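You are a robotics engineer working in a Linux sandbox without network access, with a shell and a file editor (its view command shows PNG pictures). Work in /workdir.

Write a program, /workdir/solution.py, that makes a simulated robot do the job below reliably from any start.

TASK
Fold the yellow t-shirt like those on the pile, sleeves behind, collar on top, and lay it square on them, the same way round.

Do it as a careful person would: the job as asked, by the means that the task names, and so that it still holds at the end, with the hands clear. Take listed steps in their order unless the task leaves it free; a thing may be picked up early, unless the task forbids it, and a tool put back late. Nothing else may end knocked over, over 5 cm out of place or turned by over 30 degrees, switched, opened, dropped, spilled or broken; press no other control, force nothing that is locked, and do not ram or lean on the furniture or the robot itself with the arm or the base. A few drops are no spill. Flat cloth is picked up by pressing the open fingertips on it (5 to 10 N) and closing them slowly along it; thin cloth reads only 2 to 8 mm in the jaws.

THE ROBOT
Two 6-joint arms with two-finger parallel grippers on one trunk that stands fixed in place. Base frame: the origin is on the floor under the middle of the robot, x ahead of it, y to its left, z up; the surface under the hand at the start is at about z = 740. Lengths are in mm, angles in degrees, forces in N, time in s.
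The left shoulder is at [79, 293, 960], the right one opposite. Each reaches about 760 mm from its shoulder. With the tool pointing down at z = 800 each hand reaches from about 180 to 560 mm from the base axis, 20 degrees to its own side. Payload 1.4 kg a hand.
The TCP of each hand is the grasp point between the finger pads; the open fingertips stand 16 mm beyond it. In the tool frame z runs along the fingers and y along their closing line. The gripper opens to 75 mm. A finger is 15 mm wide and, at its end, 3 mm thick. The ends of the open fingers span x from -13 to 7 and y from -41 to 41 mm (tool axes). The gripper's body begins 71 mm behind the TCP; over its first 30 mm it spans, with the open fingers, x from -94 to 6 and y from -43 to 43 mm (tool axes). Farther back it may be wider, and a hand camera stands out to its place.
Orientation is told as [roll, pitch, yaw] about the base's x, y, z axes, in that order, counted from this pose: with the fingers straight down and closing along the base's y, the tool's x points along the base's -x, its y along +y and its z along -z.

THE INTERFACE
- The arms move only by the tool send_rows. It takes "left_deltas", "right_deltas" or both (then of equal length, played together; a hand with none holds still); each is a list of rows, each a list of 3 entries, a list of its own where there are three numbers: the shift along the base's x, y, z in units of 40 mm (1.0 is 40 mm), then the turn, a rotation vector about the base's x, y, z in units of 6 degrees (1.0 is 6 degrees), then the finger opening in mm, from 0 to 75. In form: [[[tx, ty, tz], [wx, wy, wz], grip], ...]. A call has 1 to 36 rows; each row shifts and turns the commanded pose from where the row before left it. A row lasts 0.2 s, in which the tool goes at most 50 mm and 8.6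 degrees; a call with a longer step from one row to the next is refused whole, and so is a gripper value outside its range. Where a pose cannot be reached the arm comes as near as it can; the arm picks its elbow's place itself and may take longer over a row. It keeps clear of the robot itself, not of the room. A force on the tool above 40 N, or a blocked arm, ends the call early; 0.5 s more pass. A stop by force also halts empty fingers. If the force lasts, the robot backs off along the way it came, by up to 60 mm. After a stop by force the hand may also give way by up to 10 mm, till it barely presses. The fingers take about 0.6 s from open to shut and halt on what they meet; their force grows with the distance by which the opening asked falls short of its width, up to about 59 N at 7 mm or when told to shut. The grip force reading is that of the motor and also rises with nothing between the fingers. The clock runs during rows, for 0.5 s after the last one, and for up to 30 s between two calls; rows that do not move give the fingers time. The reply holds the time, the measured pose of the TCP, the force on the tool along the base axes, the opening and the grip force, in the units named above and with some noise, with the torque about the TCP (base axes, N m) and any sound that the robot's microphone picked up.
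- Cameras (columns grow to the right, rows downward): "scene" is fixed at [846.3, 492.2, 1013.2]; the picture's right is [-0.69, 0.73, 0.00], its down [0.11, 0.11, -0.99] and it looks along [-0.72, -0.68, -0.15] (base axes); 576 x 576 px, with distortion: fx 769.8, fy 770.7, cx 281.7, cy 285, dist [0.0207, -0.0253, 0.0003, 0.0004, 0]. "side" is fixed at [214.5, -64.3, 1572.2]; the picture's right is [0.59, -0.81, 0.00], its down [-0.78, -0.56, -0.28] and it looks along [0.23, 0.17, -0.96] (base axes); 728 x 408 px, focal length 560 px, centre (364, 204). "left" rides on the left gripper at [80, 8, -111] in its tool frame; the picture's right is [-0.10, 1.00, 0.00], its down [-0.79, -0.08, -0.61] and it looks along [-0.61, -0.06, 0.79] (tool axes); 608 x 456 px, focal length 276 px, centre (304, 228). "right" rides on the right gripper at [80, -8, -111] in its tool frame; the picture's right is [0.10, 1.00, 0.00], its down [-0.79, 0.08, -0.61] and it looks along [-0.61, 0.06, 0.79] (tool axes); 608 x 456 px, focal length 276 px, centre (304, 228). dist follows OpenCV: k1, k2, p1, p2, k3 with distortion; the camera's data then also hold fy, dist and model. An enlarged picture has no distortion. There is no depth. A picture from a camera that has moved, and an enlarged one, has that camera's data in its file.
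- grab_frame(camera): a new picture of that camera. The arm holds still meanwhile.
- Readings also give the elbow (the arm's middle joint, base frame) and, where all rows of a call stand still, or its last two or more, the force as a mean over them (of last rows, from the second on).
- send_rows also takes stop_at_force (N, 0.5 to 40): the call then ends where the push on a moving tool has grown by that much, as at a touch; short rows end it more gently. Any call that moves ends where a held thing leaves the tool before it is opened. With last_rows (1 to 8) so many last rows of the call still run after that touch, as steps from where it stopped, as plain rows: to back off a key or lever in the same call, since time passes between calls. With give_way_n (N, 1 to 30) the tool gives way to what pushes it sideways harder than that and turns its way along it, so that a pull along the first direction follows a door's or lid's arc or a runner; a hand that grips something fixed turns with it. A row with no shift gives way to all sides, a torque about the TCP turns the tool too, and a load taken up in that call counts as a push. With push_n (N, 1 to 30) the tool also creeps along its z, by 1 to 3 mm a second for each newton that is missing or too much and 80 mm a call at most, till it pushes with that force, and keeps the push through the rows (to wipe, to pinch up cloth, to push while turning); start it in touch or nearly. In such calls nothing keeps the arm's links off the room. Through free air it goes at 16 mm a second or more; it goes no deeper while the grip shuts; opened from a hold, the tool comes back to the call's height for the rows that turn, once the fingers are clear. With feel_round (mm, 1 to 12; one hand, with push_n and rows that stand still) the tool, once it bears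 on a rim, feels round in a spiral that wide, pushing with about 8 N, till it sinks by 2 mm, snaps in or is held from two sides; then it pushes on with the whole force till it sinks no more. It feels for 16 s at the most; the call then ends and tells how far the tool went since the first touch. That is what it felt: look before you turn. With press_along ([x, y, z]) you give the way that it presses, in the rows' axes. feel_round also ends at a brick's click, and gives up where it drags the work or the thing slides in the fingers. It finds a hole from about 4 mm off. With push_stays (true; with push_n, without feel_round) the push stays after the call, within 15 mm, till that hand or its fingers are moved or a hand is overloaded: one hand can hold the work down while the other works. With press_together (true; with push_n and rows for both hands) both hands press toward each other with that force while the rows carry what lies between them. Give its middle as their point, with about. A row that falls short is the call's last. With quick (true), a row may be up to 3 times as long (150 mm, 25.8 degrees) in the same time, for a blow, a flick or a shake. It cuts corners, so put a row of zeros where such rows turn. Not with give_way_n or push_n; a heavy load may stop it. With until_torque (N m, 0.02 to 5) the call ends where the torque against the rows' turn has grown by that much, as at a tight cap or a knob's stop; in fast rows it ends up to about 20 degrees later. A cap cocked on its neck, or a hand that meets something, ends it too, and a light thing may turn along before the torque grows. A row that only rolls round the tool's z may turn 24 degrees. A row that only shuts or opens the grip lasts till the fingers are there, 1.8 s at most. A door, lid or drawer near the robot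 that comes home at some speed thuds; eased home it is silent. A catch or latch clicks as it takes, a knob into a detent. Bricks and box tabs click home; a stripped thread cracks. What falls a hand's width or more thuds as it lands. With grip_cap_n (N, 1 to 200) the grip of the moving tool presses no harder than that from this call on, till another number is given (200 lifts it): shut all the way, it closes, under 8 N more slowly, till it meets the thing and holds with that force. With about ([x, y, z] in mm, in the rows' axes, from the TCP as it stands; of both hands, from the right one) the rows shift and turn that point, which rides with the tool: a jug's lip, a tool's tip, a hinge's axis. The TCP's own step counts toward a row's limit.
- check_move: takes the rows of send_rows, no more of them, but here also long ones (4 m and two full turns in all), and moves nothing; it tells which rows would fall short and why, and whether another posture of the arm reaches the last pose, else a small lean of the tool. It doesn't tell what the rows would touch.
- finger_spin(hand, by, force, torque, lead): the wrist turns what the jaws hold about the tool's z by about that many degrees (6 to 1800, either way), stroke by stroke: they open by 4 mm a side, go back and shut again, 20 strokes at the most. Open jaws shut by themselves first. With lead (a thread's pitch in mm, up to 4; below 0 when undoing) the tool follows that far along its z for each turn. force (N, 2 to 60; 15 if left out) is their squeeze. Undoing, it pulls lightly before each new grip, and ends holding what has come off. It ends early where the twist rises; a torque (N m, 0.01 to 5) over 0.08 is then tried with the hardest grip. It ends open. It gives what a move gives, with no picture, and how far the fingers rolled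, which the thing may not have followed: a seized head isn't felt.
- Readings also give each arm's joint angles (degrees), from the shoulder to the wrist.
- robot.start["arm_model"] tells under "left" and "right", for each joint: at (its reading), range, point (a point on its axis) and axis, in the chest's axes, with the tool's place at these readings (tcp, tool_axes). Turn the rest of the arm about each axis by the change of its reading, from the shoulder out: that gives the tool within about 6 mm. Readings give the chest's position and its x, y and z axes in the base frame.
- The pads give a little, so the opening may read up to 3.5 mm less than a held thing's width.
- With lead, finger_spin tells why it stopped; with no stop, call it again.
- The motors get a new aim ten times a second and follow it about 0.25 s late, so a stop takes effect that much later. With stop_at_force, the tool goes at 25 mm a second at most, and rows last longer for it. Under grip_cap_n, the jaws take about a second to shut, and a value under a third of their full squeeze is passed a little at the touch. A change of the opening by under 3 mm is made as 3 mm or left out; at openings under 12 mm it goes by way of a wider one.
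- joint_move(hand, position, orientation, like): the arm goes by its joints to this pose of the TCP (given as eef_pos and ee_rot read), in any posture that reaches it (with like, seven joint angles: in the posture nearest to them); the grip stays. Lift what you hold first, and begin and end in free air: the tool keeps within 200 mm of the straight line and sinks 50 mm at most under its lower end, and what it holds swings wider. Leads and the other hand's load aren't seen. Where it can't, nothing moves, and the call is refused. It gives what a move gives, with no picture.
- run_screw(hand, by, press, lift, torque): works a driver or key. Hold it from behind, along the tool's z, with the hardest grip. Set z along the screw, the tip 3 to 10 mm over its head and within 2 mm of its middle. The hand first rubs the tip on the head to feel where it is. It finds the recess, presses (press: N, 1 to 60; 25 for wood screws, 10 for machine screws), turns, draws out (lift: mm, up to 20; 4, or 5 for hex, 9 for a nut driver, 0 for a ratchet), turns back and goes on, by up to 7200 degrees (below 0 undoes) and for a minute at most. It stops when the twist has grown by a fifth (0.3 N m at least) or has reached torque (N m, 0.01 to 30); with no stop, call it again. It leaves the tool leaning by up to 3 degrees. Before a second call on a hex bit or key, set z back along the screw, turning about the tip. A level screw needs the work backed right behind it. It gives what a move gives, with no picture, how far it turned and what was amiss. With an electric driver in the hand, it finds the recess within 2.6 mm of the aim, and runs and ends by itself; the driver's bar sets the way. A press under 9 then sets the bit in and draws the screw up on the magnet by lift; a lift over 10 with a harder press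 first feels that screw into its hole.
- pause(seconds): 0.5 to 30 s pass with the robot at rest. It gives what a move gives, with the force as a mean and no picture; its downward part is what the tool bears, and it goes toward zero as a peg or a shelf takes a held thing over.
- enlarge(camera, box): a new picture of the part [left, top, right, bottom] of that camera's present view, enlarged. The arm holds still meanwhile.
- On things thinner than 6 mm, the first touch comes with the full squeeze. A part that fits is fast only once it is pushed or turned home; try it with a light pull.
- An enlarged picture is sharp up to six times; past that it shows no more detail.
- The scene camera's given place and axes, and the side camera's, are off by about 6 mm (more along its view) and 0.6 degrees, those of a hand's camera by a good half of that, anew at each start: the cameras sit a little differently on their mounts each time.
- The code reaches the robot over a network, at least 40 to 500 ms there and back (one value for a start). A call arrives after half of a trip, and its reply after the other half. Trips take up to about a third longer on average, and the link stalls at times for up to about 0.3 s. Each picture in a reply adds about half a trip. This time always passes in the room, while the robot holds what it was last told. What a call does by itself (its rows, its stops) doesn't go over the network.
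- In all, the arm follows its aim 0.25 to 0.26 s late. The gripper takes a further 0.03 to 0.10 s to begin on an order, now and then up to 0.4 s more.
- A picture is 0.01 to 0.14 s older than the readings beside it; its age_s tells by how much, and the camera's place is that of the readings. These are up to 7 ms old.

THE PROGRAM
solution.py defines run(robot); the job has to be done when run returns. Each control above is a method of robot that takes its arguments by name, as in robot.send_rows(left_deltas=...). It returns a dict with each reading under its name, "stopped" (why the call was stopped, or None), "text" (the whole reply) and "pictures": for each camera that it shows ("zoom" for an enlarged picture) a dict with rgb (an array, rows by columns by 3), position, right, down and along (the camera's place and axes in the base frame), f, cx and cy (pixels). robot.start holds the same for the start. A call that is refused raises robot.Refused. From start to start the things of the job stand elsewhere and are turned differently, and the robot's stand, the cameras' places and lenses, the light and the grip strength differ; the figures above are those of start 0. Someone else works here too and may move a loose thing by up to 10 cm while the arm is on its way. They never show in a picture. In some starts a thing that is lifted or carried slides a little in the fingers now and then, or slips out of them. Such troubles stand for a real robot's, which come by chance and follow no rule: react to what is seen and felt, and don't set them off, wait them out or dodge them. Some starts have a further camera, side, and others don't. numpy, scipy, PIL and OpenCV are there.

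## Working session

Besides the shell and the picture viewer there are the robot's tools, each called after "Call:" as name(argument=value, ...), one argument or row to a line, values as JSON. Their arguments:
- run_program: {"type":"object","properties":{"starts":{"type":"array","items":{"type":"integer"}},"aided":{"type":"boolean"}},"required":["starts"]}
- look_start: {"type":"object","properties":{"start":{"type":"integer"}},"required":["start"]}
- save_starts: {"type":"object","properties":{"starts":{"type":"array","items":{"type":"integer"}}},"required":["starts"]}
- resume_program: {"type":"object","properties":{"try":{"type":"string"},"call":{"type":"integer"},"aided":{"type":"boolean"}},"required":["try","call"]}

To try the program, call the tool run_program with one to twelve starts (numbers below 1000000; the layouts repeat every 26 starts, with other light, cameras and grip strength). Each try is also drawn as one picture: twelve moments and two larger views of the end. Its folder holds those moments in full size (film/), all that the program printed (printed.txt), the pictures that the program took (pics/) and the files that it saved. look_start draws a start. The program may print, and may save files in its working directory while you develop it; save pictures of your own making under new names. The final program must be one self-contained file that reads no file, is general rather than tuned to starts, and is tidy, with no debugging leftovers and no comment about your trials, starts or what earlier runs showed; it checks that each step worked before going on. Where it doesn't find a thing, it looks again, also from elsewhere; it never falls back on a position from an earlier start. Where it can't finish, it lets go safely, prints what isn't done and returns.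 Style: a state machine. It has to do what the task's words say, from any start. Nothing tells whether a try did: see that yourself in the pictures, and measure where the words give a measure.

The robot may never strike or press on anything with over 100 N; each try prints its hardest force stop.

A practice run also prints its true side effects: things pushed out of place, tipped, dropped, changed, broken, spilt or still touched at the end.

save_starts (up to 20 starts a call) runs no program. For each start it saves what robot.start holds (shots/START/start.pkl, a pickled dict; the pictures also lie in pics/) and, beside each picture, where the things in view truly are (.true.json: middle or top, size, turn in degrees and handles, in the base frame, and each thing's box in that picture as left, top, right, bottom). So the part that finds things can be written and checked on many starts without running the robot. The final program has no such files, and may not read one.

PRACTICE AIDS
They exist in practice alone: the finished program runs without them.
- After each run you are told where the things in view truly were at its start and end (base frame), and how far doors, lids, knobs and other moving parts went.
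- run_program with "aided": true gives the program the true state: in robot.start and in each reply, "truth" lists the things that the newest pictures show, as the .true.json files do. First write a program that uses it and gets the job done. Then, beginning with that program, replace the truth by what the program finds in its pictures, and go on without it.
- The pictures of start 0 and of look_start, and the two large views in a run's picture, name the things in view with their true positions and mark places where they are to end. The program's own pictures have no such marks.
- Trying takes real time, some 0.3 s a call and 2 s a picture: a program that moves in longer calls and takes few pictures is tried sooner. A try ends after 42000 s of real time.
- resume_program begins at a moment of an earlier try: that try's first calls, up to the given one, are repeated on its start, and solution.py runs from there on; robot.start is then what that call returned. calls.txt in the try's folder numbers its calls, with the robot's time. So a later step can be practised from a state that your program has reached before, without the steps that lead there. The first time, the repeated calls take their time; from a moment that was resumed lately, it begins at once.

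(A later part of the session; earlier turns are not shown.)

```bash
cd /workdir && cat src/b_vision.py
```

```text
# ---------------------------------------------------------------- seeing

CLOTH = TABLE + 3                               # height of the flat shirt's outline
# Half of a t-shirt's outline as (along from the hem, across from the middle): hem corner,
# armpit, lower and upper end of the sleeve, shoulder, collar. It is fitted to what is seen.
PATTERN = np.array([(0, 166.5), (262, 167), (246.5, 204.5), (341, 264), (405.5, 152), (441, 62)])
# The top edge from the middle outward, as (across, along from the collar's tips).
COLLAR_LINE = np.array([(0, -12), (25, -10), (38, -5), (51, 0), (62, -7), (152, -43)])
HAND_MASK = np.array([(304, 178), (326, 188), (345, 235), (404, 290), (412, 322), (492, 332), (500, 456),
                      (108, 456), (116, 332), (196, 322), (204, 290), (263, 235), (282, 188)])
ERROR_SPREAD = np.array([1.5, 1.5, 1.5, 3, 3, 3] + [0.4] * 3 + [3] * 3 + [6] * 3)


def yellowness(rgb):
    image = cv2.GaussianBlur(rgb, (0, 0), 0.8).astype(np.float32)
    return (np.minimum(image[..., 0], 1.25 * image[..., 1]) - image[..., 2]) / (image.max(2) + 25)


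def sample(image, pixels, outside=0.0):
    pixels = np.asarray(pixels, np.float32) - 0.5
    return cv2.remap(image, pixels[..., 0], pixels[..., 1], cv2.INTER_LINEAR, borderValue=outside)


class View:
    """A picture from a hand's camera, with its place corrected by the arm's calibration."""

    def __init__(self, rig, arm, picture):
        self.arm, self.q, self.rgb = arm, arm.q.copy(), picture["rgb"]
        self.focal, self.centre = picture["f"], np.array([picture["cx"], picture["cy"]])
        tcp, tool, _, _ = arm.chain(self.q)
        self.mount_place = tool.T @ (np.array(picture["position"]) - tcp)
        self.mount_axes = tool.T @ np.array([picture["right"], picture["down"], picture["along"]]).T
        self.yellow = yellowness(self.rgb)
        self.locate()
        self.clear = self.unhidden(rig.other(arm))

    def placed(self, errors):
        tcp, tool, _, _ = self.arm.true_chain(self.q, errors)
        return tcp + tool @ (self.mount_place + errors[9:12]), tool @ from_rotvec(errors[6:9]) @ self.mount_axes

    def locate(self):
        self.place, self.axes = self.placed(self.arm.errors)

    def project(self, points, placed=None):
        place, axes = placed or (self.place, self.axes)
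        local = (points - place) @ axes
        return self.centre + self.focal * local[..., :2] / np.maximum(local[..., 2:], 1.0)

    def rays(self, pixels):
        flat = (np.asarray(pixels, float) - self.centre) / self.focal
        return np.concatenate([flat, np.ones_like(flat[..., :1])], -1) @ self.axes.T

    def ground(self, pixels, z):
        rays = self.rays(pixels)
        return self.place + rays * (z - self.place[2]) / np.minimum(rays[..., 2:], -1e-3)

    def unhidden(self, other):
        """1 where neither the camera's own shut hand nor the other arm is in the way."""
        clear = np.ones(self.yellow.shape, np.uint8)
        cv2.fillPoly(clear, [HAND_MASK], 0)
        tcp, tool, joints, _ = other.true_chain(other.q)
        body = tcp + tool @ (-44, 0, -85)
        limbs = [(tcp + tool @ TIP, body, 14, 66), (body, joints[4], 66, 50), (joints[4], joints[3], 50, 50),
                 (body, tcp + tool @ (85, 0, -111), 22, 28), (joints[3], joints[2], 48, 52)]
        rays = self.rays(np.stack(np.meshgrid(np.arange(2, clear.shape[1], 4), np.arange(2, clear.shape[0], 4)), -1))
        rays /= np.linalg.norm(rays, axis=-1, keepdims=True)
        free = np.ones(rays.shape[:2], bool)
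        for start, end, first, last in limbs:
            for t in np.linspace(0, 1, 9):
                offset = start + t * (end - start) - self.place
                free &= offset @ offset - np.maximum(rays @ offset, 0) ** 2 > (first + t * (last - first)) ** 2
        return clear * cv2.resize(free.astype(np.float32), clear.shape[::-1], interpolation=cv2.INTER_NEAREST)

    def edges(self, points, normals, reach):
        """Where the cloth ends near the points, along their outward normals.

        Gives the indices of the points with a clear edge, the edges' pixels and their normals."""
        pixels = self.project(points)
        along = self.project(points + np.cross(UP, normals)) - pixels
        along /= np.linalg.norm(along, axis=1)[:, None] + 1e-9
        across = np.c_[-along[:, 1], along[:, 0]]
        scale = ((self.project(points + normals) - pixels) * across).sum(1)
        across *= np.sign(scale)[:, None]
        width = np.clip(np.abs(scale) * reach, 2, 60)
        steps = np.arange(-int(width.max()) - 3, int(width.max()) + 3.1, 0.5)
        lines = pixels[:, None] + across[:, None] * steps[None, :, None]
        yellow, clear = sample(self.yellow, lines), sample(self.clear, lines)
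        drop = (yellow[:, :-12] - yellow[:, 12:]) * (np.minimum(clear[:, :-12], clear[:, 12:]) > 0.99)
        drop *= np.abs(steps[6:-6]) <= width[:, None]
        best = drop.argmax(1)
        found = np.flatnonzero((drop.max(1) > 0.22) & ((points - self.place) @ self.axes[:, 2] > 30))
        offsets = []
        for i in found:
            ramp = yellow[i, best[i]:best[i] + 13]
            middle = (ramp[0] + ramp[-1]) / 2
            k = np.argmax(ramp < middle)
            offsets.append(steps[best[i] + k - 1] + 0.5 * (ramp[k - 1] - middle) / (ramp[k - 1] - ramp[k]))
        return found, pixels[found] + across[found] * np.array(offsets)[:, None], across[found]


class Plan:
    """The views merged into one picture of a level plane, seen from above."""
    CELL, X0, Y0, SHAPE = 2.5, 80.0, -820.0, (340, 580)

    def __init__(self, views, z=CLOTH):
        rows, columns = np.indices(self.SHAPE)
        self.points = np.stack([self.X0 + rows * self.CELL, self.Y0 + columns * self.CELL, np.full(self.SHAPE, z)], -1)
        total, cloth = np.zeros(self.SHAPE), np.zeros(self.SHAPE)
        for view in views:
            pixels, offset = view.project(self.points), self.points - view.place
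            weight = sample(view.clear, pixels) * (offset @ view.axes[:, 2] > 30)
            weight = weight * (offset[..., 2] ** 2 / (offset ** 2).sum(-1)) ** 2
            total += weight
            cloth += weight * np.clip((sample(view.yellow, pixels) - 0.2) / 0.2, 0, 1)
        self.seen = total > 0.01
        self.cloth = cloth / np.maximum(total, 1e-6) * self.seen


def outline(pattern):
    """The closed outline of a shirt, in its own (u, v)."""
    return np.r_[pattern, pattern[::-1] * (1, -1)]


def outline_samples(pattern):
    """Points along the shirt's straight edges and their outward normals, in (u, v)."""
    def edges(corners):
        return list(zip(corners, np.roll(corners, -1, 0)))
    points, normals = [], []
    for (a, b), (nominal_a, nominal_b) in zip(edges(outline(pattern)), edges(outline(PATTERN))):
        length = np.linalg.norm(nominal_b - nominal_a)
        if min(nominal_a[0], nominal_b[0]) < PATTERN[-1, 0]:
            t = np.arange(7, length - 6, 7) / length
            points.append(a + t[:, None] * (b - a))
            normals.append(np.tile((b - a)[::-1] * (-1, 1) / np.linalg.norm(b - a), (len(t), 1)))
    return np.concatenate(points), np.concatenate(normals)


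def match_pattern(plan):
    """The frame in which a flat shirt best covers the cloth seen, and how well (1 is exact)."""
    signed = cv2.resize(((2 * plan.cloth - 1) * plan.seen).astype(np.float32), None, fx=0.5, fy=0.5,
                        interpolation=cv2.INTER_AREA)
    cell, half, best = 2 * plan.CELL, 80, (-np.inf, None)
    for angle in range(-180, 180, 4):
        corners = Frame(0, 0, angle).point(*(outline(PATTERN) - (220, 0)).T)
        body = np.zeros((2 * half + 1, 2 * half + 1), np.uint8)
        cv2.fillPoly(body, [np.round(corners[:, 1::-1] / cell + half).astype(np.int32)], 1)
        kernel = 2.0 * body - cv2.dilate(body, np.ones((13, 13), np.uint8))
        score = cv2.filter2D(signed, -1, kernel.astype(np.float32), borderType=cv2.BORDER_CONSTANT)
        row, column = np.unravel_index(score.argmax(), score.shape)
        if score[row, column] / np.abs(kernel).sum() > best[0]:
            middle = np.array([plan.X0 + row * cell, plan.Y0 + column * cell]) - 220 * heading(angle)[:2]
            best = score[row, column] / np.abs(kernel).sum(), Frame(*middle, angle)
    return best[1], best[0]


def fit_shirt(views, frame, pattern, calibrate):
    """Fit the flat shirt's frame to the views; with calibrate, also its pattern and the arms' errors.

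    Gives the frame, the pattern and the share of the outline that was found where it should be."""
    arms = list(dict.fromkeys(view.arm for view in views)) if calibrate else []
    state = np.r_[frame.origin[:2], frame.angle, np.zeros(11 * calibrate), *[arm.errors for arm in arms]]
    spread = np.r_[np.full(11 * calibrate, 1.5), np.tile(ERROR_SPREAD, len(arms))]

    def unpack(state):
        shape = PATTERN + np.r_[0, state[3:14]].reshape(-1, 2) if calibrate else pattern
        errors = {arm: state[14 + 15 * k:29 + 15 * k] for k, arm in enumerate(arms)}
        return Frame(*state[:3]), shape, errors

    def misses(state, matches):
        frame, shape, errors = unpack(state)
        points = frame.point(*outline_samples(shape)[0].T, CLOTH)
        parts = [((view.project(points[found], view.placed(errors[view.arm]) if calibrate else None) - pixels)
                  * across).sum(1) for view, (found, pixels, across) in zip(views, matches)]
        return np.concatenate(parts)

    for reach in (50, 35, 20, 10, 6) if calibrate else (25, 12, 6):
        frame, shape, _ = unpack(state)
        points, normals = outline_samples(shape)
        matches = [view.edges(frame.point(*points.T, CLOTH), frame.point(*normals.T, 0) - frame.origin, reach)
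                   for view in views]
        if sum(len(found) for found, _, _ in matches) < 20:
            return frame, shape, 0.0
        for _ in range(2):
            miss = misses(state, matches)
            jacobian = np.array([(misses(state + 0.01 * unit, matches) - miss) / 0.01 for unit in np.eye(len(state))]).T
            weight = 0.25 / (1 + (miss / (0.25 * reach)) ** 2)
            prior = np.r_[0.01, 0.01, 0.25, spread ** -2.0]
            state = state - np.linalg.solve(jacobian.T @ (jacobian * weight[:, None]) + np.diag(prior),
                                            jacobian.T @ (weight * miss) + prior * np.r_[0, 0, 0, state[3:]])
        for arm, errors in unpack(state)[2].items():
            arm.errors = errors
        for view in views:
            view.locate()
    frame, shape, _ = unpack(state)
    agreeing = np.concatenate([found for found, _, _ in matches])[np.abs(misses(state, matches)) < 3]
    return frame, shape, len(set(agreeing.tolist())) / len(points)


class Patch:
    """The footprint of a piece of cloth in a frame: what no view shows to be bare."""
    CELL = 2.0

    def __init__(self, views, frame, inside, z=CLOTH, span=((-100, 540), (-320, 320))):
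        self.frame = frame
        self.us, self.vs = (np.arange(low, high + 1, self.CELL) for low, high in span)
        points = frame.point(*np.meshgrid(self.us, self.vs, indexing="ij"), z)
        cloth, bare = np.zeros((2,) + points.shape[:2], bool)
        for view in views:
            pixels = view.project(points)
            seen = (sample(view.clear, pixels) > 0.99) & ((points - view.place) @ view.axes[:, 2] > 30)
            yellow = sample(view.yellow, pixels) > 0.3
            cloth |= seen & yellow
            bare |= seen & ~yellow
        self.bare = bare
        solid = cv2.morphologyEx((cloth & ~bare).astype(np.uint8), cv2.MORPH_OPEN, np.ones((3, 3), np.uint8))
        seed = (inside[1] - self.vs[0]) / self.CELL, (inside[0] - self.us[0]) / self.CELL
        contours = [c for c in cv2.findContours(solid, cv2.RETR_EXTERNAL, cv2.CHAIN_APPROX_NONE)[0]
                    if cv2.contourArea(c) > 1500]
        if not contours:
            raise Trouble("the shirt is not where it should be")
        contour = max(contours, key=lambda c: cv2.pointPolygonTest(c, seed, True))
        self.mask = cv2.drawContours(np.zeros_like(solid), [contour], 0, 1, -1).astype(bool)

    def sides(self, first, last):
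        """Rows of u, right edge and left edge, for u from first to last."""
        rows = np.flatnonzero((self.us >= first) & (self.us <= last) & self.mask.any(1))
        mask = self.mask[rows]
        return np.c_[self.us[rows], self.vs[mask.argmax(1)] - 1, self.vs[::-1][mask[:, ::-1].argmax(1)] + 1]

    def ends(self, first, last):
        """Rows of v, near edge and far edge, for v from first to last."""
        columns = np.flatnonzero((self.vs >= first) & (self.vs <= last) & self.mask.any(0))
        mask = self.mask[:, columns]
        return np.c_[self.vs[columns], self.us[mask.argmax(0)] - 1, self.us[::-1][mask[::-1].argmax(0)] + 1]

    def box(self):
        """The middle of the smallest rectangle round the footprint, and the heading of one of its sides."""
        rows, columns = np.nonzero(self.mask)
        middle, _, angle = cv2.minAreaRect(np.float32(np.c_[self.us[rows], self.vs[columns]]))
        return self.frame.point(*middle), self.frame.angle + angle

    def collar(self):
        """The far end taken as a collar: u of its tips, v of its middle, and its likeness.

        The likeness is by how much a collar fits the end better than a straight edge does."""
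        def misfit(v, end):
            line = np.polyfit(v, end, 1)
            return np.abs(end - np.polyval(line, v)).mean(), line[1]
        far = np.median(self.ends(-np.inf, np.inf)[:, 2])
        middle = np.median(self.sides(far - 90, far - 40)[:, 1:].mean(1))
        fits = []
        for centre in middle + np.arange(-25, 26):
            v, _, end = self.ends(centre - 74, centre + 74).T
            if len(v) > 60:
                miss, tips = misfit(v - centre, end - np.interp(np.abs(v - centre), *COLLAR_LINE.T))
                fits.append((miss, tips, centre, misfit(v - centre, end)[0] - miss))
        return min(fits)[1:] if fits else (far, middle, -np.inf)


class Folded:
    """A shirt folded to an oblong. Its frame is at the middle of the near end and heads for the far one."""

    def __init__(self, views, middle, angle, z, half_length=200):
        span = (-half_length, half_length), (-220, 220)
        for _ in range(2):
            patch = Patch(views, Frame(*middle[:2], angle), (0, 0), z, span)
            near, far = np.median(patch.ends(-np.inf, np.inf)[:, 1:], 0)
            if far - near < 110:
                raise Trouble("the shirt does not look folded")
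            u, right, left = patch.sides(near + 20, far - 35).T
            slope, offset = np.polyfit(u, (right + left) / 2, 1)
            v, end, _ = patch.ends(offset + slope * near - 60, offset + slope * near + 60).T
            share = 150.0 ** 2 / (150.0 ** 2 + (far - near) ** 2)       # a short oblong also goes by its end
            middle = patch.frame.point((near + far) / 2, offset + slope * (near + far) / 2)
            angle += np.degrees(np.arctan((1 - share) * slope - share * np.polyfit(v, end, 1)[0]))
        self.frame = Frame(*(middle + (np.median(end) - (near + far) / 2) * heading(angle))[:2], wrap(angle))
        self.patch = Patch(views, self.frame, (100, 0), z, ((-60, 2 * half_length), span[1]))
        self.length, self.neck, self.likeness = self.patch.collar()
        self.width = float(np.median(left - right))

    def middle(self):
        return self.frame.point(self.length / 2, 0)


def find_print(views, near):
    """Where the print on a shirt's front is, near a point; None unless two views show all of it."""
    steps = np.arange(-150, 151, 1.5)
    points = Frame(*near[:2], 0).point(*np.meshgrid(steps, steps, indexing="ij"), near[2])
    crossings, places = [], []
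    for view in views:
        pixels = view.project(points)
        rgb, clear = sample(view.rgb, pixels).astype(float), sample(view.clear, pixels) > 0.99
        blue = clear & (rgb[..., 2] - rgb[..., 0] > 0.1 * (rgb.max(2) + 25))
        for contour in cv2.findContours(blue.astype(np.uint8), cv2.RETR_EXTERNAL, cv2.CHAIN_APPROX_NONE)[0]:
            disc = cv2.drawContours(np.zeros(blue.shape, np.uint8), [cv2.convexHull(contour)], 0, 1, -1)
            rim = cv2.dilate(disc, np.ones((9, 9), np.uint8)) > disc
            if disc.sum() > 800 and clear[rim].mean() > 0.97 and (sample(view.yellow, pixels)[rim] > 0.3).mean() > 0.3:
                ray = points[disc > 0].mean(0) - view.place
                crossings.append(np.eye(3) - np.outer(ray, ray) / (ray @ ray))
                places.append(view.place)
    if len(places) < 2:
        return None
    return np.linalg.solve(sum(crossings), sum(crossing @ place for crossing, place in zip(crossings, places)))


def find_pile(views):
    """About where the pile is, from the cloth round its print; None if no view shows it."""
    plan = Plan(views, TABLE + 55)
    radius = np.hypot(*(np.indices((61, 61)) - 30)) * plan.CELL
    ring, disc = (np.float32(part) / part.sum() for part in ((radius > 42) & (radius < 72), radius < 26))
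    score = np.minimum(cv2.filter2D(np.float32(plan.cloth), -1, ring),
                       cv2.filter2D(np.float32(plan.seen * (1 - plan.cloth)), -1, disc))
    return plan.points[np.unravel_index(score.argmax(), score.shape)] if score.max() > 0.72 else None


def measure_folded(views, near, z, expected=None):
    """The folded shirt near a point. Its collar tells its heading; one that is expected is favoured."""
    middle, angle = Patch(views, Frame(*near[:2], 0), (0, 0), z, ((-200, 200),) * 2).box()
    turns = [Folded(views, middle, angle + quarter, z) for quarter in (0, 90, 180, 270)]
    doubts = [0 if expected is None else abs(wrap(folded.frame.angle - expected)) / 30 for folded in turns]
    return turns[np.argmax([folded.likeness + (folded.length - folded.width) / 30 for folded in turns] - np.array(doubts))]
```

```bash
cd /workdir && cat src/c_skills.py
```

```text
# ---------------------------------------------------------------- looking

def shoot(rig, arm):
    return View(rig, arm, rig.robot.grab_frame(camera=arm.name)["pictures"][arm.name])


def look(rig, *stations):
    views = []
    for station in stations:
        rig.travel(station)
        views += [shoot(rig, arm) for arm in station]
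    return views


def mirrored(rig, tip, yaw=0.0, pitch=0.0, middle=0.0):
    """A pose for the left hand and its mirror image for the right, fingers shut."""
    return {arm: Pose((tip[0], middle + arm.side * tip[1], tip[2]), attitude(0, pitch, arm.side * yaw), 0)
            for arm in rig.arms}


def vantage(arm, target, yaw, distance):
    """A pose whose camera has the target in the part of its picture that the fingers leave free."""
    across = heading(bearing(target - arm.points[0]) + 90)
    for lean in sorted(range(-20, 55, 5), key=abs):
        axes = turn(across, -lean) @ attitude(0, 0, yaw)
        camera = target - distance * (turn(axes[:, 1], -20) @ axes[:, 2])
        pose = Pose(camera - axes @ CAMERA, axes, 0)
        if arm.solve(pose, arm.zero, margin=6) is not None:
            return pose
    raise Trouble(f"the {arm.name} camera cannot be brought over {np.round(target)}")


def look_across(rig, middle):
    """Views of cloth in front of the robot, by both hands from its two sides."""
    x, y = np.clip(middle[:2], (340, -60), (445, 60))
    return look(rig, *[mirrored(rig, (x + step, 115, 935), -90, -18, y) for step in (-35, 35)])


def look_round(rig, arm, middle):
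    """Views of a folded shirt by one hand, from above its two sides."""
    out = bearing(middle - arm.points[0])
    first = 1 if wrap(bearing(-arm.goal.axes[:, 0]) - out) > 0 else -1
    stations = [{arm: vantage(arm, middle + step * heading(out), out + 80 * side, 330)}
                for side, step in ((first, -35), (first, 35), (-first, 35), (-first, -35))]
    other = rig.other(arm)
    if np.linalg.norm(other.goal.tip - rig.rest(other).tip) > 20:
        rig.travel({other: rig.rest(other), **stations[0]})
    return look(rig, *stations)


# ---------------------------------------------------------------- handling cloth

FRONT = 204.0                                   # a low camera nearer than this meets the robot's mount
HOLDS = np.array([(45, 125), (45, -125), (365, 135), (365, -135)])      # places to press on a flat shirt
HEM_CORNER, SLEEVE_END = (4, 171), (301, 239)   # where a flat shirt's side is pinched
FOLD = dict(slack=22, lead=0.15, rise=0.8, lift=8, hem_roll=45, hem_end=8, hem_wipe=0,
            sleeve_roll=0, sleeve_end=(16, 24), sleeve_wipe=35)
COLLAR = dict(wide=70, round=25, end=26, roll=15, wipe=25, spare=0)
TWIRL = dict(force=3.0, lag=0.06, play=4.0, back=0)
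DRAG = dict(lean=45, under=20, high=95, drop=15, low=16, beyond=18, at=0.47, early=0.45)


def touch(rig, poses, force):
    """Set the fingertips down on the poses from above and press with the force."""
    rig.go({arm: pose.but(22 * UP) for arm, pose in poses.items()})
    rig.settle(poses)
    rig.follow({arm: [pose.but(height * UP) for height in (18, 13, 9, 5, 2)]
                + [pose.but(press=share * force) for share in (0.2, 0.5, 0.8, 1)] for arm, pose in poses.items()})
    for _ in range(4):
        rise = {arm: arm.pose().tip[2] - arm.goal.tip[2] for arm in poses}
        off = [arm for arm in poses if abs(rise[arm]) > 1.5]
        if not off:
            return
        rig.follow({arm: [arm.goal.but(rise[arm] * UP)] for arm in off})


def press_along(rig, paths, force):
    """From above the paths' beginnings: press on the cloth, move it along them and lift off."""
    touch(rig, {arm: path[0] for arm, path in paths.items()}, force)
    rig.follow({arm: [pose.but((arm.goal.tip[2] - path[0].tip[2]) * UP, press=force) for pose in path[1:]]
                for arm, path in paths.items()})
    rig.carry({arm: [arm.goal.but(height * UP, press=0) for height in (0, 8, 25, 55)] for arm in paths})


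def hold_pairs(start, end):
    """Pairs of holds for sliding a flat shirt, those first that pull the cloth rather than push it."""
    grid = np.stack(np.meshgrid(np.arange(10, 440, 20.0), np.arange(-250, 251, 20.0)), -1).reshape(-1, 2)
    cloth = grid[[cv2.pointPolygonTest(np.float32(outline(PATTERN)), point, False) > 0 for point in grid.tolist()]]
    drag = start.local(end.point(*cloth.T)) - cloth
    drag /= np.linalg.norm(drag, axis=1)[:, None] + 1e-6
    centre = cloth.mean(0)
    load = np.r_[drag.mean(0), ((cloth - centre) * drag[:, ::-1]).mean(0) @ (1, -1)]

    def pushing(pair):
        a, b = pair - centre
        forces = np.linalg.lstsq([[1, 0, 1, 0], [0, 1, 0, 1], [-a[1], a[0], -b[1], b[0]]], load, rcond=None)[0]
        apart = (a - b) / np.linalg.norm(a - b)
        return min(sum(1.3 * np.linalg.norm(force) - force @ arm / np.linalg.norm(arm)
                       for force, arm in ((forces[:2] + t * apart, a), (forces[2:] - t * apart, b)))
                   for t in np.linspace(-0.5, 1, 16))
    return sorted(HOLDS[[(0, 1), (2, 3), (2, 1), (0, 3), (2, 0), (1, 3)]], key=pushing)


def slide(rig, start, end, pairs):
    """Slide the shirt from one frame to another, each hand pressing on it, with the first pair in reach."""
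    count = int(np.linalg.norm(start.point(*HOLDS.T) - end.point(*HOLDS.T), axis=1).max() / 12) + 2
    frames = [Frame(*(start.origin + t * (end.origin - start.origin))[:2], start.angle + t * wrap(end.angle - start.angle))
              for t in np.r_[0, ease(count)]]

    def path(arm, hold, other, yaw, lean):
        taut = 3 * (hold - other) / np.linalg.norm(hold - other)
        tips = [frame.point(*(hold + taut * min(1, k / 3)), CLOTH) for k, frame in enumerate(frames)]
        if hold[0] < PATTERN[1, 0]:
            axes = [attitude(0, -lean, -arm.side * yaw)] * len(tips)
        else:
            axes = arm.leans([tip + 60 * UP for tip in tips], bearing(tips[-1] - arm.points[0]))
        return [Pose(tip, tool, 0) for tip, tool in zip(tips, axes)]

    for left, right in pairs:
        for posture in ((80, 30), (80, 40), (0, -8), (45, 0)):
            try:
                paths = {rig.left: path(rig.left, left, right, *posture), rig.right: path(rig.right, right, left, *posture)}
            except Trouble:
                continue
            above = {arm: poses[0].but(60 * UP) for arm, poses in paths.items()}
            if rig.allows({arm: [above[arm]] + [pose.but(-5 * UP, press=4) for pose in poses] + [poses[-1].but(50 * UP)]
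                           for arm, poses in paths.items()}) and rig.tries(above):
                press_along(rig, paths, 4)
                return
    raise Trouble("the hands do not reach the shirt")


def shove(rig, arm, start, end, spin, z):
    """Move a folded shirt's middle from start to end and turn it, under the two open fingertips."""
    first, last = (bearing(point - arm.points[0]) for point in (start, end))
    count = int(max(abs(spin) / 6, np.linalg.norm(end - start) / 12)) + 2
    turned = spin * (1 + TWIRL["lag"]) + np.clip(spin, -TWIRL["play"], TWIRL["play"])
    back = np.clip(spin / 6, -TWIRL["back"], TWIRL["back"])
    shares = np.r_[0, ease(count)]
    yaw = (first + last - turned - back) / 2 if abs(spin) > 30 else last - turned
    yaws = np.r_[yaw + shares * (turned + back), yaw + turned + back * (1 - ease(3))]
    tips = [np.r_[(start + t * (end - start))[:2], z] for t in np.r_[shares, 1, 1, 1]]
    path = [Pose(tip, tool, 75) for tip, tool in zip(tips, arm.leans(tips, yaws))]
    rig.travel({arm: arm.within_reach([path[0].but(70 * UP)])[0]})
    press_along(rig, {arm: path}, TWIRL["force"])


def closing_line(pose, toward):
    """The direction along the jaws' closing line that points most nearly the given way."""
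    return pose.axes[:, 1] * np.sign(pose.axes[:, 1] @ toward)


def astride(arm, edge, inward, opening=33):
    """Open jaws across a flat edge: one finger bears on the table just outside it, the other on the cloth."""
    tip = edge + heading(inward) * opening / 2
    axes = arm.leans([tip - 8 * UP, tip + 30 * UP] * 2, wrap(2 * (inward - 90)) / 2, -6)[1]
    return Pose(tip, turn(heading(inward + 90), -2.5) @ axes, opening)


def pinch(rig, grips):
    """Pinch up cloth, for {arm: (pose, inward)}: the inner finger stays and the outer one closes on it."""
    for attempt in range(3):
        touch(rig, {arm: pose.but(9 * attempt * heading(inward)) for arm, (pose, inward) in grips.items()}, 6)
        rig.follow({arm: [arm.goal.but(t * pose.grip / 2 * closing_line(pose, heading(inward)), grip=(1 - t) * pose.grip)
                          for t in np.arange(1, 9) / 8] for arm, (pose, inward) in grips.items()})
        grips = {arm: grip for arm, grip in grips.items() if not arm.holds()}
        if not grips:
            return
        rig.follow({arm: [arm.goal.but(height * UP, grip=pose.grip, press=0) for height in (3, 6, 15, 22)]
                    for arm, (pose, _) in grips.items()})
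    raise Trouble("the fingers do not get hold of the cloth")


def letting_go(pose, toward, wipe):
    """Open the jaws in a direction, wipe the pinched curl flat that way, and draw the hand back."""
    line = closing_line(pose, toward)
    path = [pose.but(k / 2 * line * (1, 1, 0) + abs(k / 2 * line[2]) * UP, grip=k, press=0) for k in (12, 18, 24)]
    level = line * (1, 1, 0) / np.linalg.norm(line[:2])
    path += [path[-1].but(t * wipe * level) for t in (0.2, 0.4, 0.6, 0.8, 1.0)]
    return path + [path[-1].but(k * (0.6 * UP - 0.5 * pose.axes[:, 2])) for k in (10, 28, 50)]


def carry_over(rig, paths, toward, wipes):
    """Carry pinched cloth along the paths and let go. If a hand loses it, the other lays it back."""
    try:
        rig.follow(paths)
    except Trouble:
        holding = [arm for arm in paths if arm.holds()]
        if holding:
            reached = min(np.argmin([np.linalg.norm(pose.tip - arm.goal.tip) for pose in paths[arm]]) for arm in holding)
            rig.follow({arm: [pose.but(8 * UP) for pose in path[reached::-1]] for arm, path in paths.items()})
            rig.carry({arm: letting_go(arm.goal, -toward, 20) for arm in paths})
        raise
    rig.carry({arm: letting_go(arm.goal, toward, wipes[arm]) for arm in paths})


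def take_side(rig, arm, frame, side, edge, pattern):
    """Pinch the shirt's side at edge, a (u, distance from the middle). Gives the frame as this hand finds it.

    With a pattern, the shirt is flat here and the hand's camera checks its place from close by."""
    point = frame.point(edge[0], side * edge[1], CLOTH)
    for inward in frame.angle - side * np.array([59, 52, 44, 34, 24]):
        pose = astride(arm, point, inward)
        if (pose.tip + pose.axes @ CAMERA)[0] > FRONT:
            break
    above = arm.within_reach([pose.but(55 * UP, grip=0)])[0]
    other = rig.other(arm)
    rig.travel({arm: above} if other.holds() else {arm: above, other: Pose((400, other.side * 330, 900), attitude(), 0)})
    shift = np.zeros(3)
    if pattern is not None:
        found, _, share = fit_shirt([shoot(rig, arm)], frame, pattern, False)
        if share < 0.08:
            raise Trouble("the shirt is no longer where it was")
        shift = found.point(edge[0], side * edge[1], CLOTH) - point
    pinch(rig, {arm: (pose.but(shift), inward)})
    return Frame(*(frame.origin + shift)[:2], frame.angle)


def flap_path(arm, frame, side, line, yaw, rolls, height):
    """The arc on which a hand lays the cloth that it holds over a line, given as a distance from the middle."""
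    u, v = frame.local(arm.goal.tip) * (1, side)
    flap, shares = max(v - line, 15), ease(16)
    along, up = np.cos(np.pi * shares), np.sin(np.pi * shares)
    across = v + flap * (along - 1 - FOLD["lead"] * up) + FOLD["slack"] * shares
    heights = arm.goal.tip[2] + (FOLD["rise"] * flap + FOLD["lift"]) * up + height * shares
    tips = [frame.point(u, side * offset, z) for offset, z in zip(across, heights)]
    first = bearing(turn(frame.u, -side * rolls[0]) @ arm.goal.axes[:, 1]) - 90
    axes = arm.leans(tips, first + shares * wrap(frame.angle - side * yaw - first))
    return arm.within_reach([Pose(tip, turn(frame.u, side * np.interp(t, (0, 1), rolls)) @ tool, 0)
                             for t, tip, tool in zip(shares, tips, axes)])


def fold_side(rig, frame, side, hem, sleeve, lines, layer, pattern=None):
    """Fold one side in, by its hem, its sleeve or both; lines are the fold's distances from the middle there."""
    across, beside = (rig.right, rig.left) if side > 0 else (rig.left, rig.right)
    paths = {}
    if hem is not None:
        found = take_side(rig, across, frame, side, hem, pattern)
        rig.go({across: across.goal.but(3 * UP, press=0, axes=turn(frame.u, side * 25) @ across.goal.axes)})
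        paths[across] = flap_path(across, found, side, lines[0], 10, (25, FOLD["hem_roll"]), FOLD["hem_end"] - 3)
    if sleeve is not None:
        found = take_side(rig, beside, frame, side, sleeve, pattern)
        paths[beside] = flap_path(beside, found, side, lines[1], 30, (0, FOLD["sleeve_roll"]), FOLD["sleeve_end"][layer])
    carry_over(rig, paths, -side * frame.v, {across: FOLD["hem_wipe"], beside: FOLD["sleeve_wipe"]})


def fold_collar(rig, strip, length):
    """Take the strip by its shoulders and lay them toward the hem, so that it ends as long as asked."""
    frame, grips, paths = strip.frame, {}, {}
    for arm in rig.arms:
        v = strip.neck / 2 + arm.side * COLLAR["wide"]
        edge = frame.point(np.median(strip.patch.ends(v - 7, v + 7)[:, 2]), v, CLOTH)
        inward = frame.angle - arm.side * 135
        grips[arm] = astride(arm, edge - 5 * heading(inward), inward), inward
    rig.travel({arm: arm.within_reach([pose.but(45 * UP)])[0] for arm, (pose, _) in grips.items()})
    pinch(rig, grips)
    foot = strip.length - 13 - 2 * length + COLLAR["spare"]     # where the falling leg of the path meets the table
    for roll in range(COLLAR["roll"], -1, -5):
        for arm in rig.arms:
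            (first, v), paths[arm] = frame.local(arm.goal.tip), []
            last = Pose(0, turn(frame.v, -roll) @ attitude(0, -27, frame.angle - arm.side * 80), 0)
            half = (first - foot) / 2
            for t in ease(22):
                u = first + t * (foot + COLLAR["end"] - first)
                height = np.hypot(half, COLLAR["round"]) - np.hypot(u - foot - half, COLLAR["round"])
                tip = frame.point(u, v + arm.side * min(8 * t, 2), arm.goal.tip[2] + height)
                paths[arm].append(Pose(tip, arm.goal.toward(last, t).axes, 0))
            paths[arm] = arm.within_reach(paths[arm])
        if rig.allows({arm: path + letting_go(path[-1], -frame.u, COLLAR["wipe"]) for arm, path in paths.items()}):
            break
    carry_over(rig, paths, -frame.u, dict.fromkeys(rig.arms, COLLAR["wipe"]))


def scoop(rig, arm, edge, inward):
    """Slip one finger under the edge of a folded shirt and shut the jaws on all its layers."""
    way, opening = heading(inward), 55
    out = bearing(edge - arm.points[0])
    tilt = turn(heading(inward + 90), -DRAG["lean"])
    for pitch in range(0, 50, 10):
        axes = tilt @ attitude(0, -pitch, out + wrap(2 * (inward - 90 - out)) / 2)
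        pose = Pose(edge - 12 * way + 2 * UP + tilt @ way * opening / 2, axes, opening)
        if all(arm.solve(pose.but(shift), arm.zero) is not None for shift in (70 * UP, 35 * way - 8 * UP)):
            break
    rig.travel({arm: pose.but(70 * UP)})
    touch(rig, {arm: pose}, 2)
    clear = arm.pose().tip[2] + 2.5 - arm.goal.tip[2]
    rig.follow({arm: [arm.goal.but(clear * UP, press=0)] * 2})
    rig.go({arm: arm.goal.but((12 + DRAG["under"]) * way + 2.5 * UP)}, speed=6)
    rig.follow({arm: [arm.goal.but(2 * t * UP, grip=(1 - t) * opening) for t in np.arange(1, 7) / 6]})
    if not arm.holds() or arm.gap < 4.5:
        raise Trouble("the jaws do not hold all layers of the shirt")


def draw_onto(rig, arm, package, pile, top):
    """Take the folded shirt by the side next to the pile, draw it up over the pile and lay it down."""
    side, along = arm.side, DRAG["at"] * package.length
    edge = np.median(package.patch.sides(along - 15, along + 15)[:, 2 if side > 0 else 1])
    scoop(rig, arm, package.frame.point(along, edge), package.frame.angle - side * 90)
    start, spin = arm.goal, wrap(pile.frame.angle - package.frame.angle)
    along += (pile.length - package.length) / 2
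    end = side * (package.width / 2 - DRAG["under"] + DRAG["beyond"])

    def station(tip, share):
        return {arm: Pose(tip, turn(UP, share * spin) @ start.axes, 0)}
    over = pile.frame.point(along, -side * pile.width / 2, top + DRAG["high"])
    lifted = np.r_[(start.tip + DRAG["early"] * (over - start.tip))[:2], over[2] - 15]
    rig.carry(rig.route(station(lifted, 0.5), station(over, 1),
                        station(pile.frame.point(along, -side * 10, over[2] - DRAG["drop"]), 1),
                        station(pile.frame.point(along, end, top + DRAG["low"]), 1), speed=16))
    away, upper = side * pile.frame.v, closing_line(arm.goal, UP)
    path = [arm.goal.but(k / 2 * upper[2] * UP, grip=k) for k in (14, 22, 30)]
    path += [path[-1].but(k * (away + 0.15 * UP)) for k in (8, 18, 30, 45)]
    rig.carry({arm: path + [path[-1].but(k * UP) for k in (15, 40)]})
```

```bash
cd /workdir && cat src/d_job.py
```

```text
# ---------------------------------------------------------------- the job

PACKAGE = TABLE + 12                            # height of a folded shirt's outline
TWIRL_REACH = 440.0                             # an upright hand turns freely within this radius
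STAGE = 285.0                                   # the folded shirt waits this far beside the pile
MOST_VISITS, MOST_TROUBLES = 8, 3               # of one state
SIDES = dict(hem=5, sleeve=9, follow=0.5, draw=45)


class Job:
    """The state machine. Each state looks or acts and returns the next one; None ends the job."""

    def __init__(self, robot):
        self.rig = Rig(robot)
        self.visits, self.troubles = Counter(), Counter()
        self.frame = self.pattern = None        # the shirt while it lies open
        self.pile = self.top = self.arm = None  # the pile, its height and the arm next to it
        self.sides = []                         # the sides that are still to be folded in
        self.strip = self.package = None        # the shirt with its sides in, and fully folded
        self.middle = self.angle = None         # where the folded shirt is expected
        self.views = []
        self.undone = "the shirt is not folded"

    def run(self):
        state = self.find_shirt
        while state is not None:
            name = state.__name__
            self.visits[name] += 1
            try:
                if self.visits[name] > MOST_VISITS:
                    raise Trouble("it does not get better")
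                state = state()
            except (Trouble, self.rig.robot.Refused) as trouble:
                print(f"Trouble in {name}: {trouble}")
                self.troubles[name] += 1
                self.rig.withdraw()
                state = self.second_look(state) if self.troubles[name] < MOST_TROUBLES else None
        print(f"Not done: {self.undone}." if self.undone else "The shirt lies folded on the pile.")

    def second_look(self, state):
        """The state to go on with after trouble: the one that looks at what the troubled one works on."""
        return {self.centre_shirt: self.check_flat, self.fold_side: self.check_side, self.draw_in: self.check_strip,
                self.fold_collar: self.check_strip, self.line_up: self.check_package,
                self.lay_on: self.check_package}.get(state, state)

    def find_shirt(self):
        """Find the open shirt, and calibrate the arms and their cameras on its outline."""
        rig, wider = self.rig, 35 * self.troubles["find_shirt"]
        self.views = look(rig, *[mirrored(rig, (x, y + wider, z), yaw, pitch) for x, y, z, yaw, pitch in (
            (330, 165, 975, 0, 0), (400, 210, 955, -75, 0), (500, 170, 915, -30, -10),
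            (330, 150, 885, 30, 0), (270, 150, 865, 0, 0))])
        frame, likeness = match_pattern(Plan(self.views))
        if likeness < 0.55:
            raise Trouble("no open shirt is in sight")
        self.frame, self.pattern, share = fit_shirt(self.views, frame, PATTERN, True)
        for arm in rig.arms:
            arm.goal = arm.pose().but(grip=0)
        if share < 0.6:
            raise Trouble("the shirt's outline does not show")
        return self.find_pile if self.pile is None else self.centre_shirt

    def find_pile(self):
        """Find the pile in the views so far, or else by looking outward on both sides."""
        near = None if self.troubles["find_pile"] else find_pile(self.views)
        if near is None:
            self.views = look(self.rig, *[mirrored(self.rig, (x, y, 1000), yaw) for x, y, yaw in (
                (380, 250, 15), (330, 380, 20), (300, 440, 55), (420, 360, 40))])
            near = find_pile(self.views)
        if near is None:
            raise Trouble("no pile is in sight")
        self.arm = self.rig.left if near[1] > 0 else self.rig.right
        self.measure_pile(near)
        self.sides = [self.arm.side, -self.arm.side]
        self.rig.travel({self.arm: self.rig.rest(self.arm)})
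        return self.centre_shirt

    def measure_pile(self, near):
        views = look_round(self.rig, self.arm, np.r_[near[:2], TABLE + 62])
        mark = find_print(views, np.r_[near[:2], TABLE + 62])
        if mark is None:
            raise Trouble("the top of the pile does not show")
        pile = measure_folded(views, mark, mark[2] - 5)
        if pile.likeness < 0:
            raise Trouble("the collar on the pile does not show")
        self.pile, self.top = pile, mark[2]

    def centre_shirt(self):
        """Slide the shirt to where both hands reach its sides, with its sleeve clear of the pile."""
        side = self.arm.side
        crowded = abs(self.pile.middle()[1]) < 350
        wanted = Frame(286, -8 * side, -7 * side) if crowded else Frame(280, -12 * side, 0)
        along, across = np.abs(wanted.local(self.frame.origin))
        if along < 16 and across < 28 and abs(wrap(self.frame.angle - wanted.angle)) < 6 or self.visits["centre_shirt"] > 3:
            return self.fold_side
        slide(self.rig, self.frame, wanted, hold_pairs(self.frame, wanted))
        self.frame = wanted
        return self.check_flat

    def check_flat(self):
        views = look_across(self.rig, self.frame.point(220, 0))
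        self.frame, _, share = fit_shirt(views, match_pattern(Plan(views))[0], self.pattern, False)
        return self.centre_shirt if share > 0.5 else self.find_shirt

    def fold_lines(self, side):
        """The fold's distances from the middle at the hem and at the sleeve, for the width of the pile."""
        half = np.full(2, self.pile.width / 2)
        if side != self.arm.side:
            patch = Patch(self.views, self.frame, (200, 0))
            folded = [np.median(np.abs(patch.sides(*zone)[:, 1 if side > 0 else 2])) for zone in ((15, 90), (290, 370))]
            half -= SIDES["follow"] * np.clip(folded - half, -20, 20)
        return half + (SIDES["hem"], SIDES["sleeve"])

    def fold_side(self):
        side = self.sides[0]
        fold_side(self.rig, self.frame, side, HEM_CORNER, SLEEVE_END, self.fold_lines(side), 2 - len(self.sides), self.pattern)
        return self.check_side

    def check_side(self):
        """Look at the side in hand: fold it again if it is flat, tuck in what sticks out, or go on."""
        side, layer = self.sides[0], 2 - len(self.sides)
        self.views = look_across(self.rig, self.frame.point(220, 0))
        frame, _, share = fit_shirt(self.views, self.frame, self.pattern, False)
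        if share > 0.3:
            self.frame = frame
        elif layer == 0:
            return self.find_shirt
        u, right, left = Patch(self.views, self.frame, (200, 0)).sides(8, 420).T
        out = left if side > 0 else -right
        if out[u < 60].max(initial=0) > PATTERN[0, 1] - 12 and out.max() > PATTERN[3, 1] - 25:
            return self.fold_side
        loose = []
        for zone in (u < 150, u > 200):
            farthest = out[zone].max(initial=0)
            places = u[zone & (out > farthest - 8)]
            loose.append((places[len(places) // 4], farthest + 3) if farthest > self.pile.width / 2 + 32 else None)
        if any(loose) and self.visits["tuck", side] < 2:
            self.visits["tuck", side] += 1
            fold_side(self.rig, self.frame, side, *loose, self.fold_lines(side), 1)
            return self.check_side
        self.sides.pop(0)
        if self.sides:
            return self.fold_side
        self.strip = Folded(self.views, self.frame.point(220, 0), self.frame.angle, CLOTH, 300)
        return self.draw_in

    def draw_in(self):
        """Draw the strip nearer, so that the hands reach its shoulders."""
        frame = self.strip.frame
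        wanted = Frame(280 - SIDES["draw"], np.clip(frame.origin[1], -15, 15), np.clip(frame.angle, -4, 4))
        slide(self.rig, frame, wanted, [np.array([(60, 60), (60, -60)])])
        self.frame = wanted
        return self.check_strip

    def check_strip(self):
        self.views = look_across(self.rig, self.frame.point(220, 0))
        self.strip = Folded(self.views, self.frame.point(220, 0), self.frame.angle, CLOTH, 300)
        self.frame = self.strip.frame
        if self.strip.length < 1.5 * self.pile.length:
            self.middle, self.angle = self.strip.middle(), self.frame.angle + 180
            return self.check_package
        return self.fold_collar

    def fold_collar(self):
        fold_collar(self.rig, self.strip, self.pile.length + 3)
        self.middle, self.angle = self.frame.point(self.pile.length / 2 - 15, 0), self.frame.angle + 180
        return self.check_package

    def check_package(self):
        """Measure the folded shirt; if it is still a strip, go back to that."""
        middle = np.r_[self.middle[:2], PACKAGE + 12]
        self.package = measure_folded(look_round(self.rig, self.arm, middle), middle, PACKAGE, self.angle)
        if self.package.length > 1.5 * self.pile.length:
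            return self.check_strip
        self.middle, self.angle = self.package.middle(), self.package.frame.angle
        self.undone = "the folded shirt is not on the pile"
        return self.line_up

    def stage(self):
        """The place beside the pile from which the folded shirt is drawn onto it."""
        place = self.pile.frame.point(self.pile.length / 2, -self.arm.side * STAGE)
        return place + max(295 - place[0], 0) * self.pile.frame.u

    def line_up(self):
        """Turn the folded shirt the same way round as the pile and bring it beside it."""
        arm, place = self.arm, self.stage()
        spin = wrap(self.pile.frame.angle - self.angle)
        along, across = np.abs(self.pile.frame.local(place) - self.pile.frame.local(self.middle))
        patience = 1 + 0.5 * max(self.visits["line_up"] - 3, 0)
        if abs(spin) < 6 * patience and along < 18 * patience and across < 28 * patience:
            return self.check_pile
        if abs(spin) > 30:
            offset = (place - arm.points[0]) * (1, 1, 0)
            place = place - offset * max(1 - TWIRL_REACH / np.linalg.norm(offset), 0)
            swing = bearing(offset) - bearing(self.middle - arm.points[0])
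            spin = swing + wrap(spin - swing)
        shove(self.rig, arm, self.middle, place, spin, TABLE + 8)
        self.middle, self.angle = place, self.pile.frame.angle
        return self.check_package

    def check_pile(self):
        """Make sure that the pile is still where it was."""
        before = self.pile
        self.measure_pile(before.middle())
        moved = np.linalg.norm(self.pile.middle() - before.middle()) > 12 or abs(self.pile.frame.angle - before.frame.angle) > 5
        return self.check_package if moved else self.lay_on

    def lay_on(self):
        draw_onto(self.rig, self.arm, self.package, self.pile, self.top)
        self.undone = "the folded shirt does not lie square on the pile"
        return self.inspect

    def inspect(self):
        """Compare the outline of pile and shirt with that of the pile, and push the shirt square if need be."""
        pile, middle = self.pile, np.r_[self.pile.middle()[:2], self.top + 22]
        views = look_round(self.rig, self.arm, middle)
        patch = Patch(views, pile.frame, (110, 0), self.top + 8, ((-120, 340), (-220, 220)))
        right, left = np.median(patch.sides(20, pile.length - 45)[:, 1:], 0) * (-1, 1) - pile.width / 2
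        near, far = -np.median(patch.ends(-60, 60)[:, 1]), patch.collar()[0] - pile.length
        self.overhang = np.array([near, far, right, left])
        offset = np.maximum([far, left], 0) - np.maximum([near, right], 0)
        if np.abs(offset).max() > 12 and self.visits["inspect"] < 3:
            shift = 0.8 * (offset[0] * pile.frame.u + offset[1] * pile.frame.v)
            shove(self.rig, self.arm, middle + shift, middle, 0, self.top + 8)
            return self.inspect
        if self.overhang.max() < 25:
            self.undone = None
        return self.finish

    def finish(self):
        self.rig.travel({arm: self.rig.rest(arm) for arm in self.rig.arms})


def run(robot):
    Job(robot).run()
```

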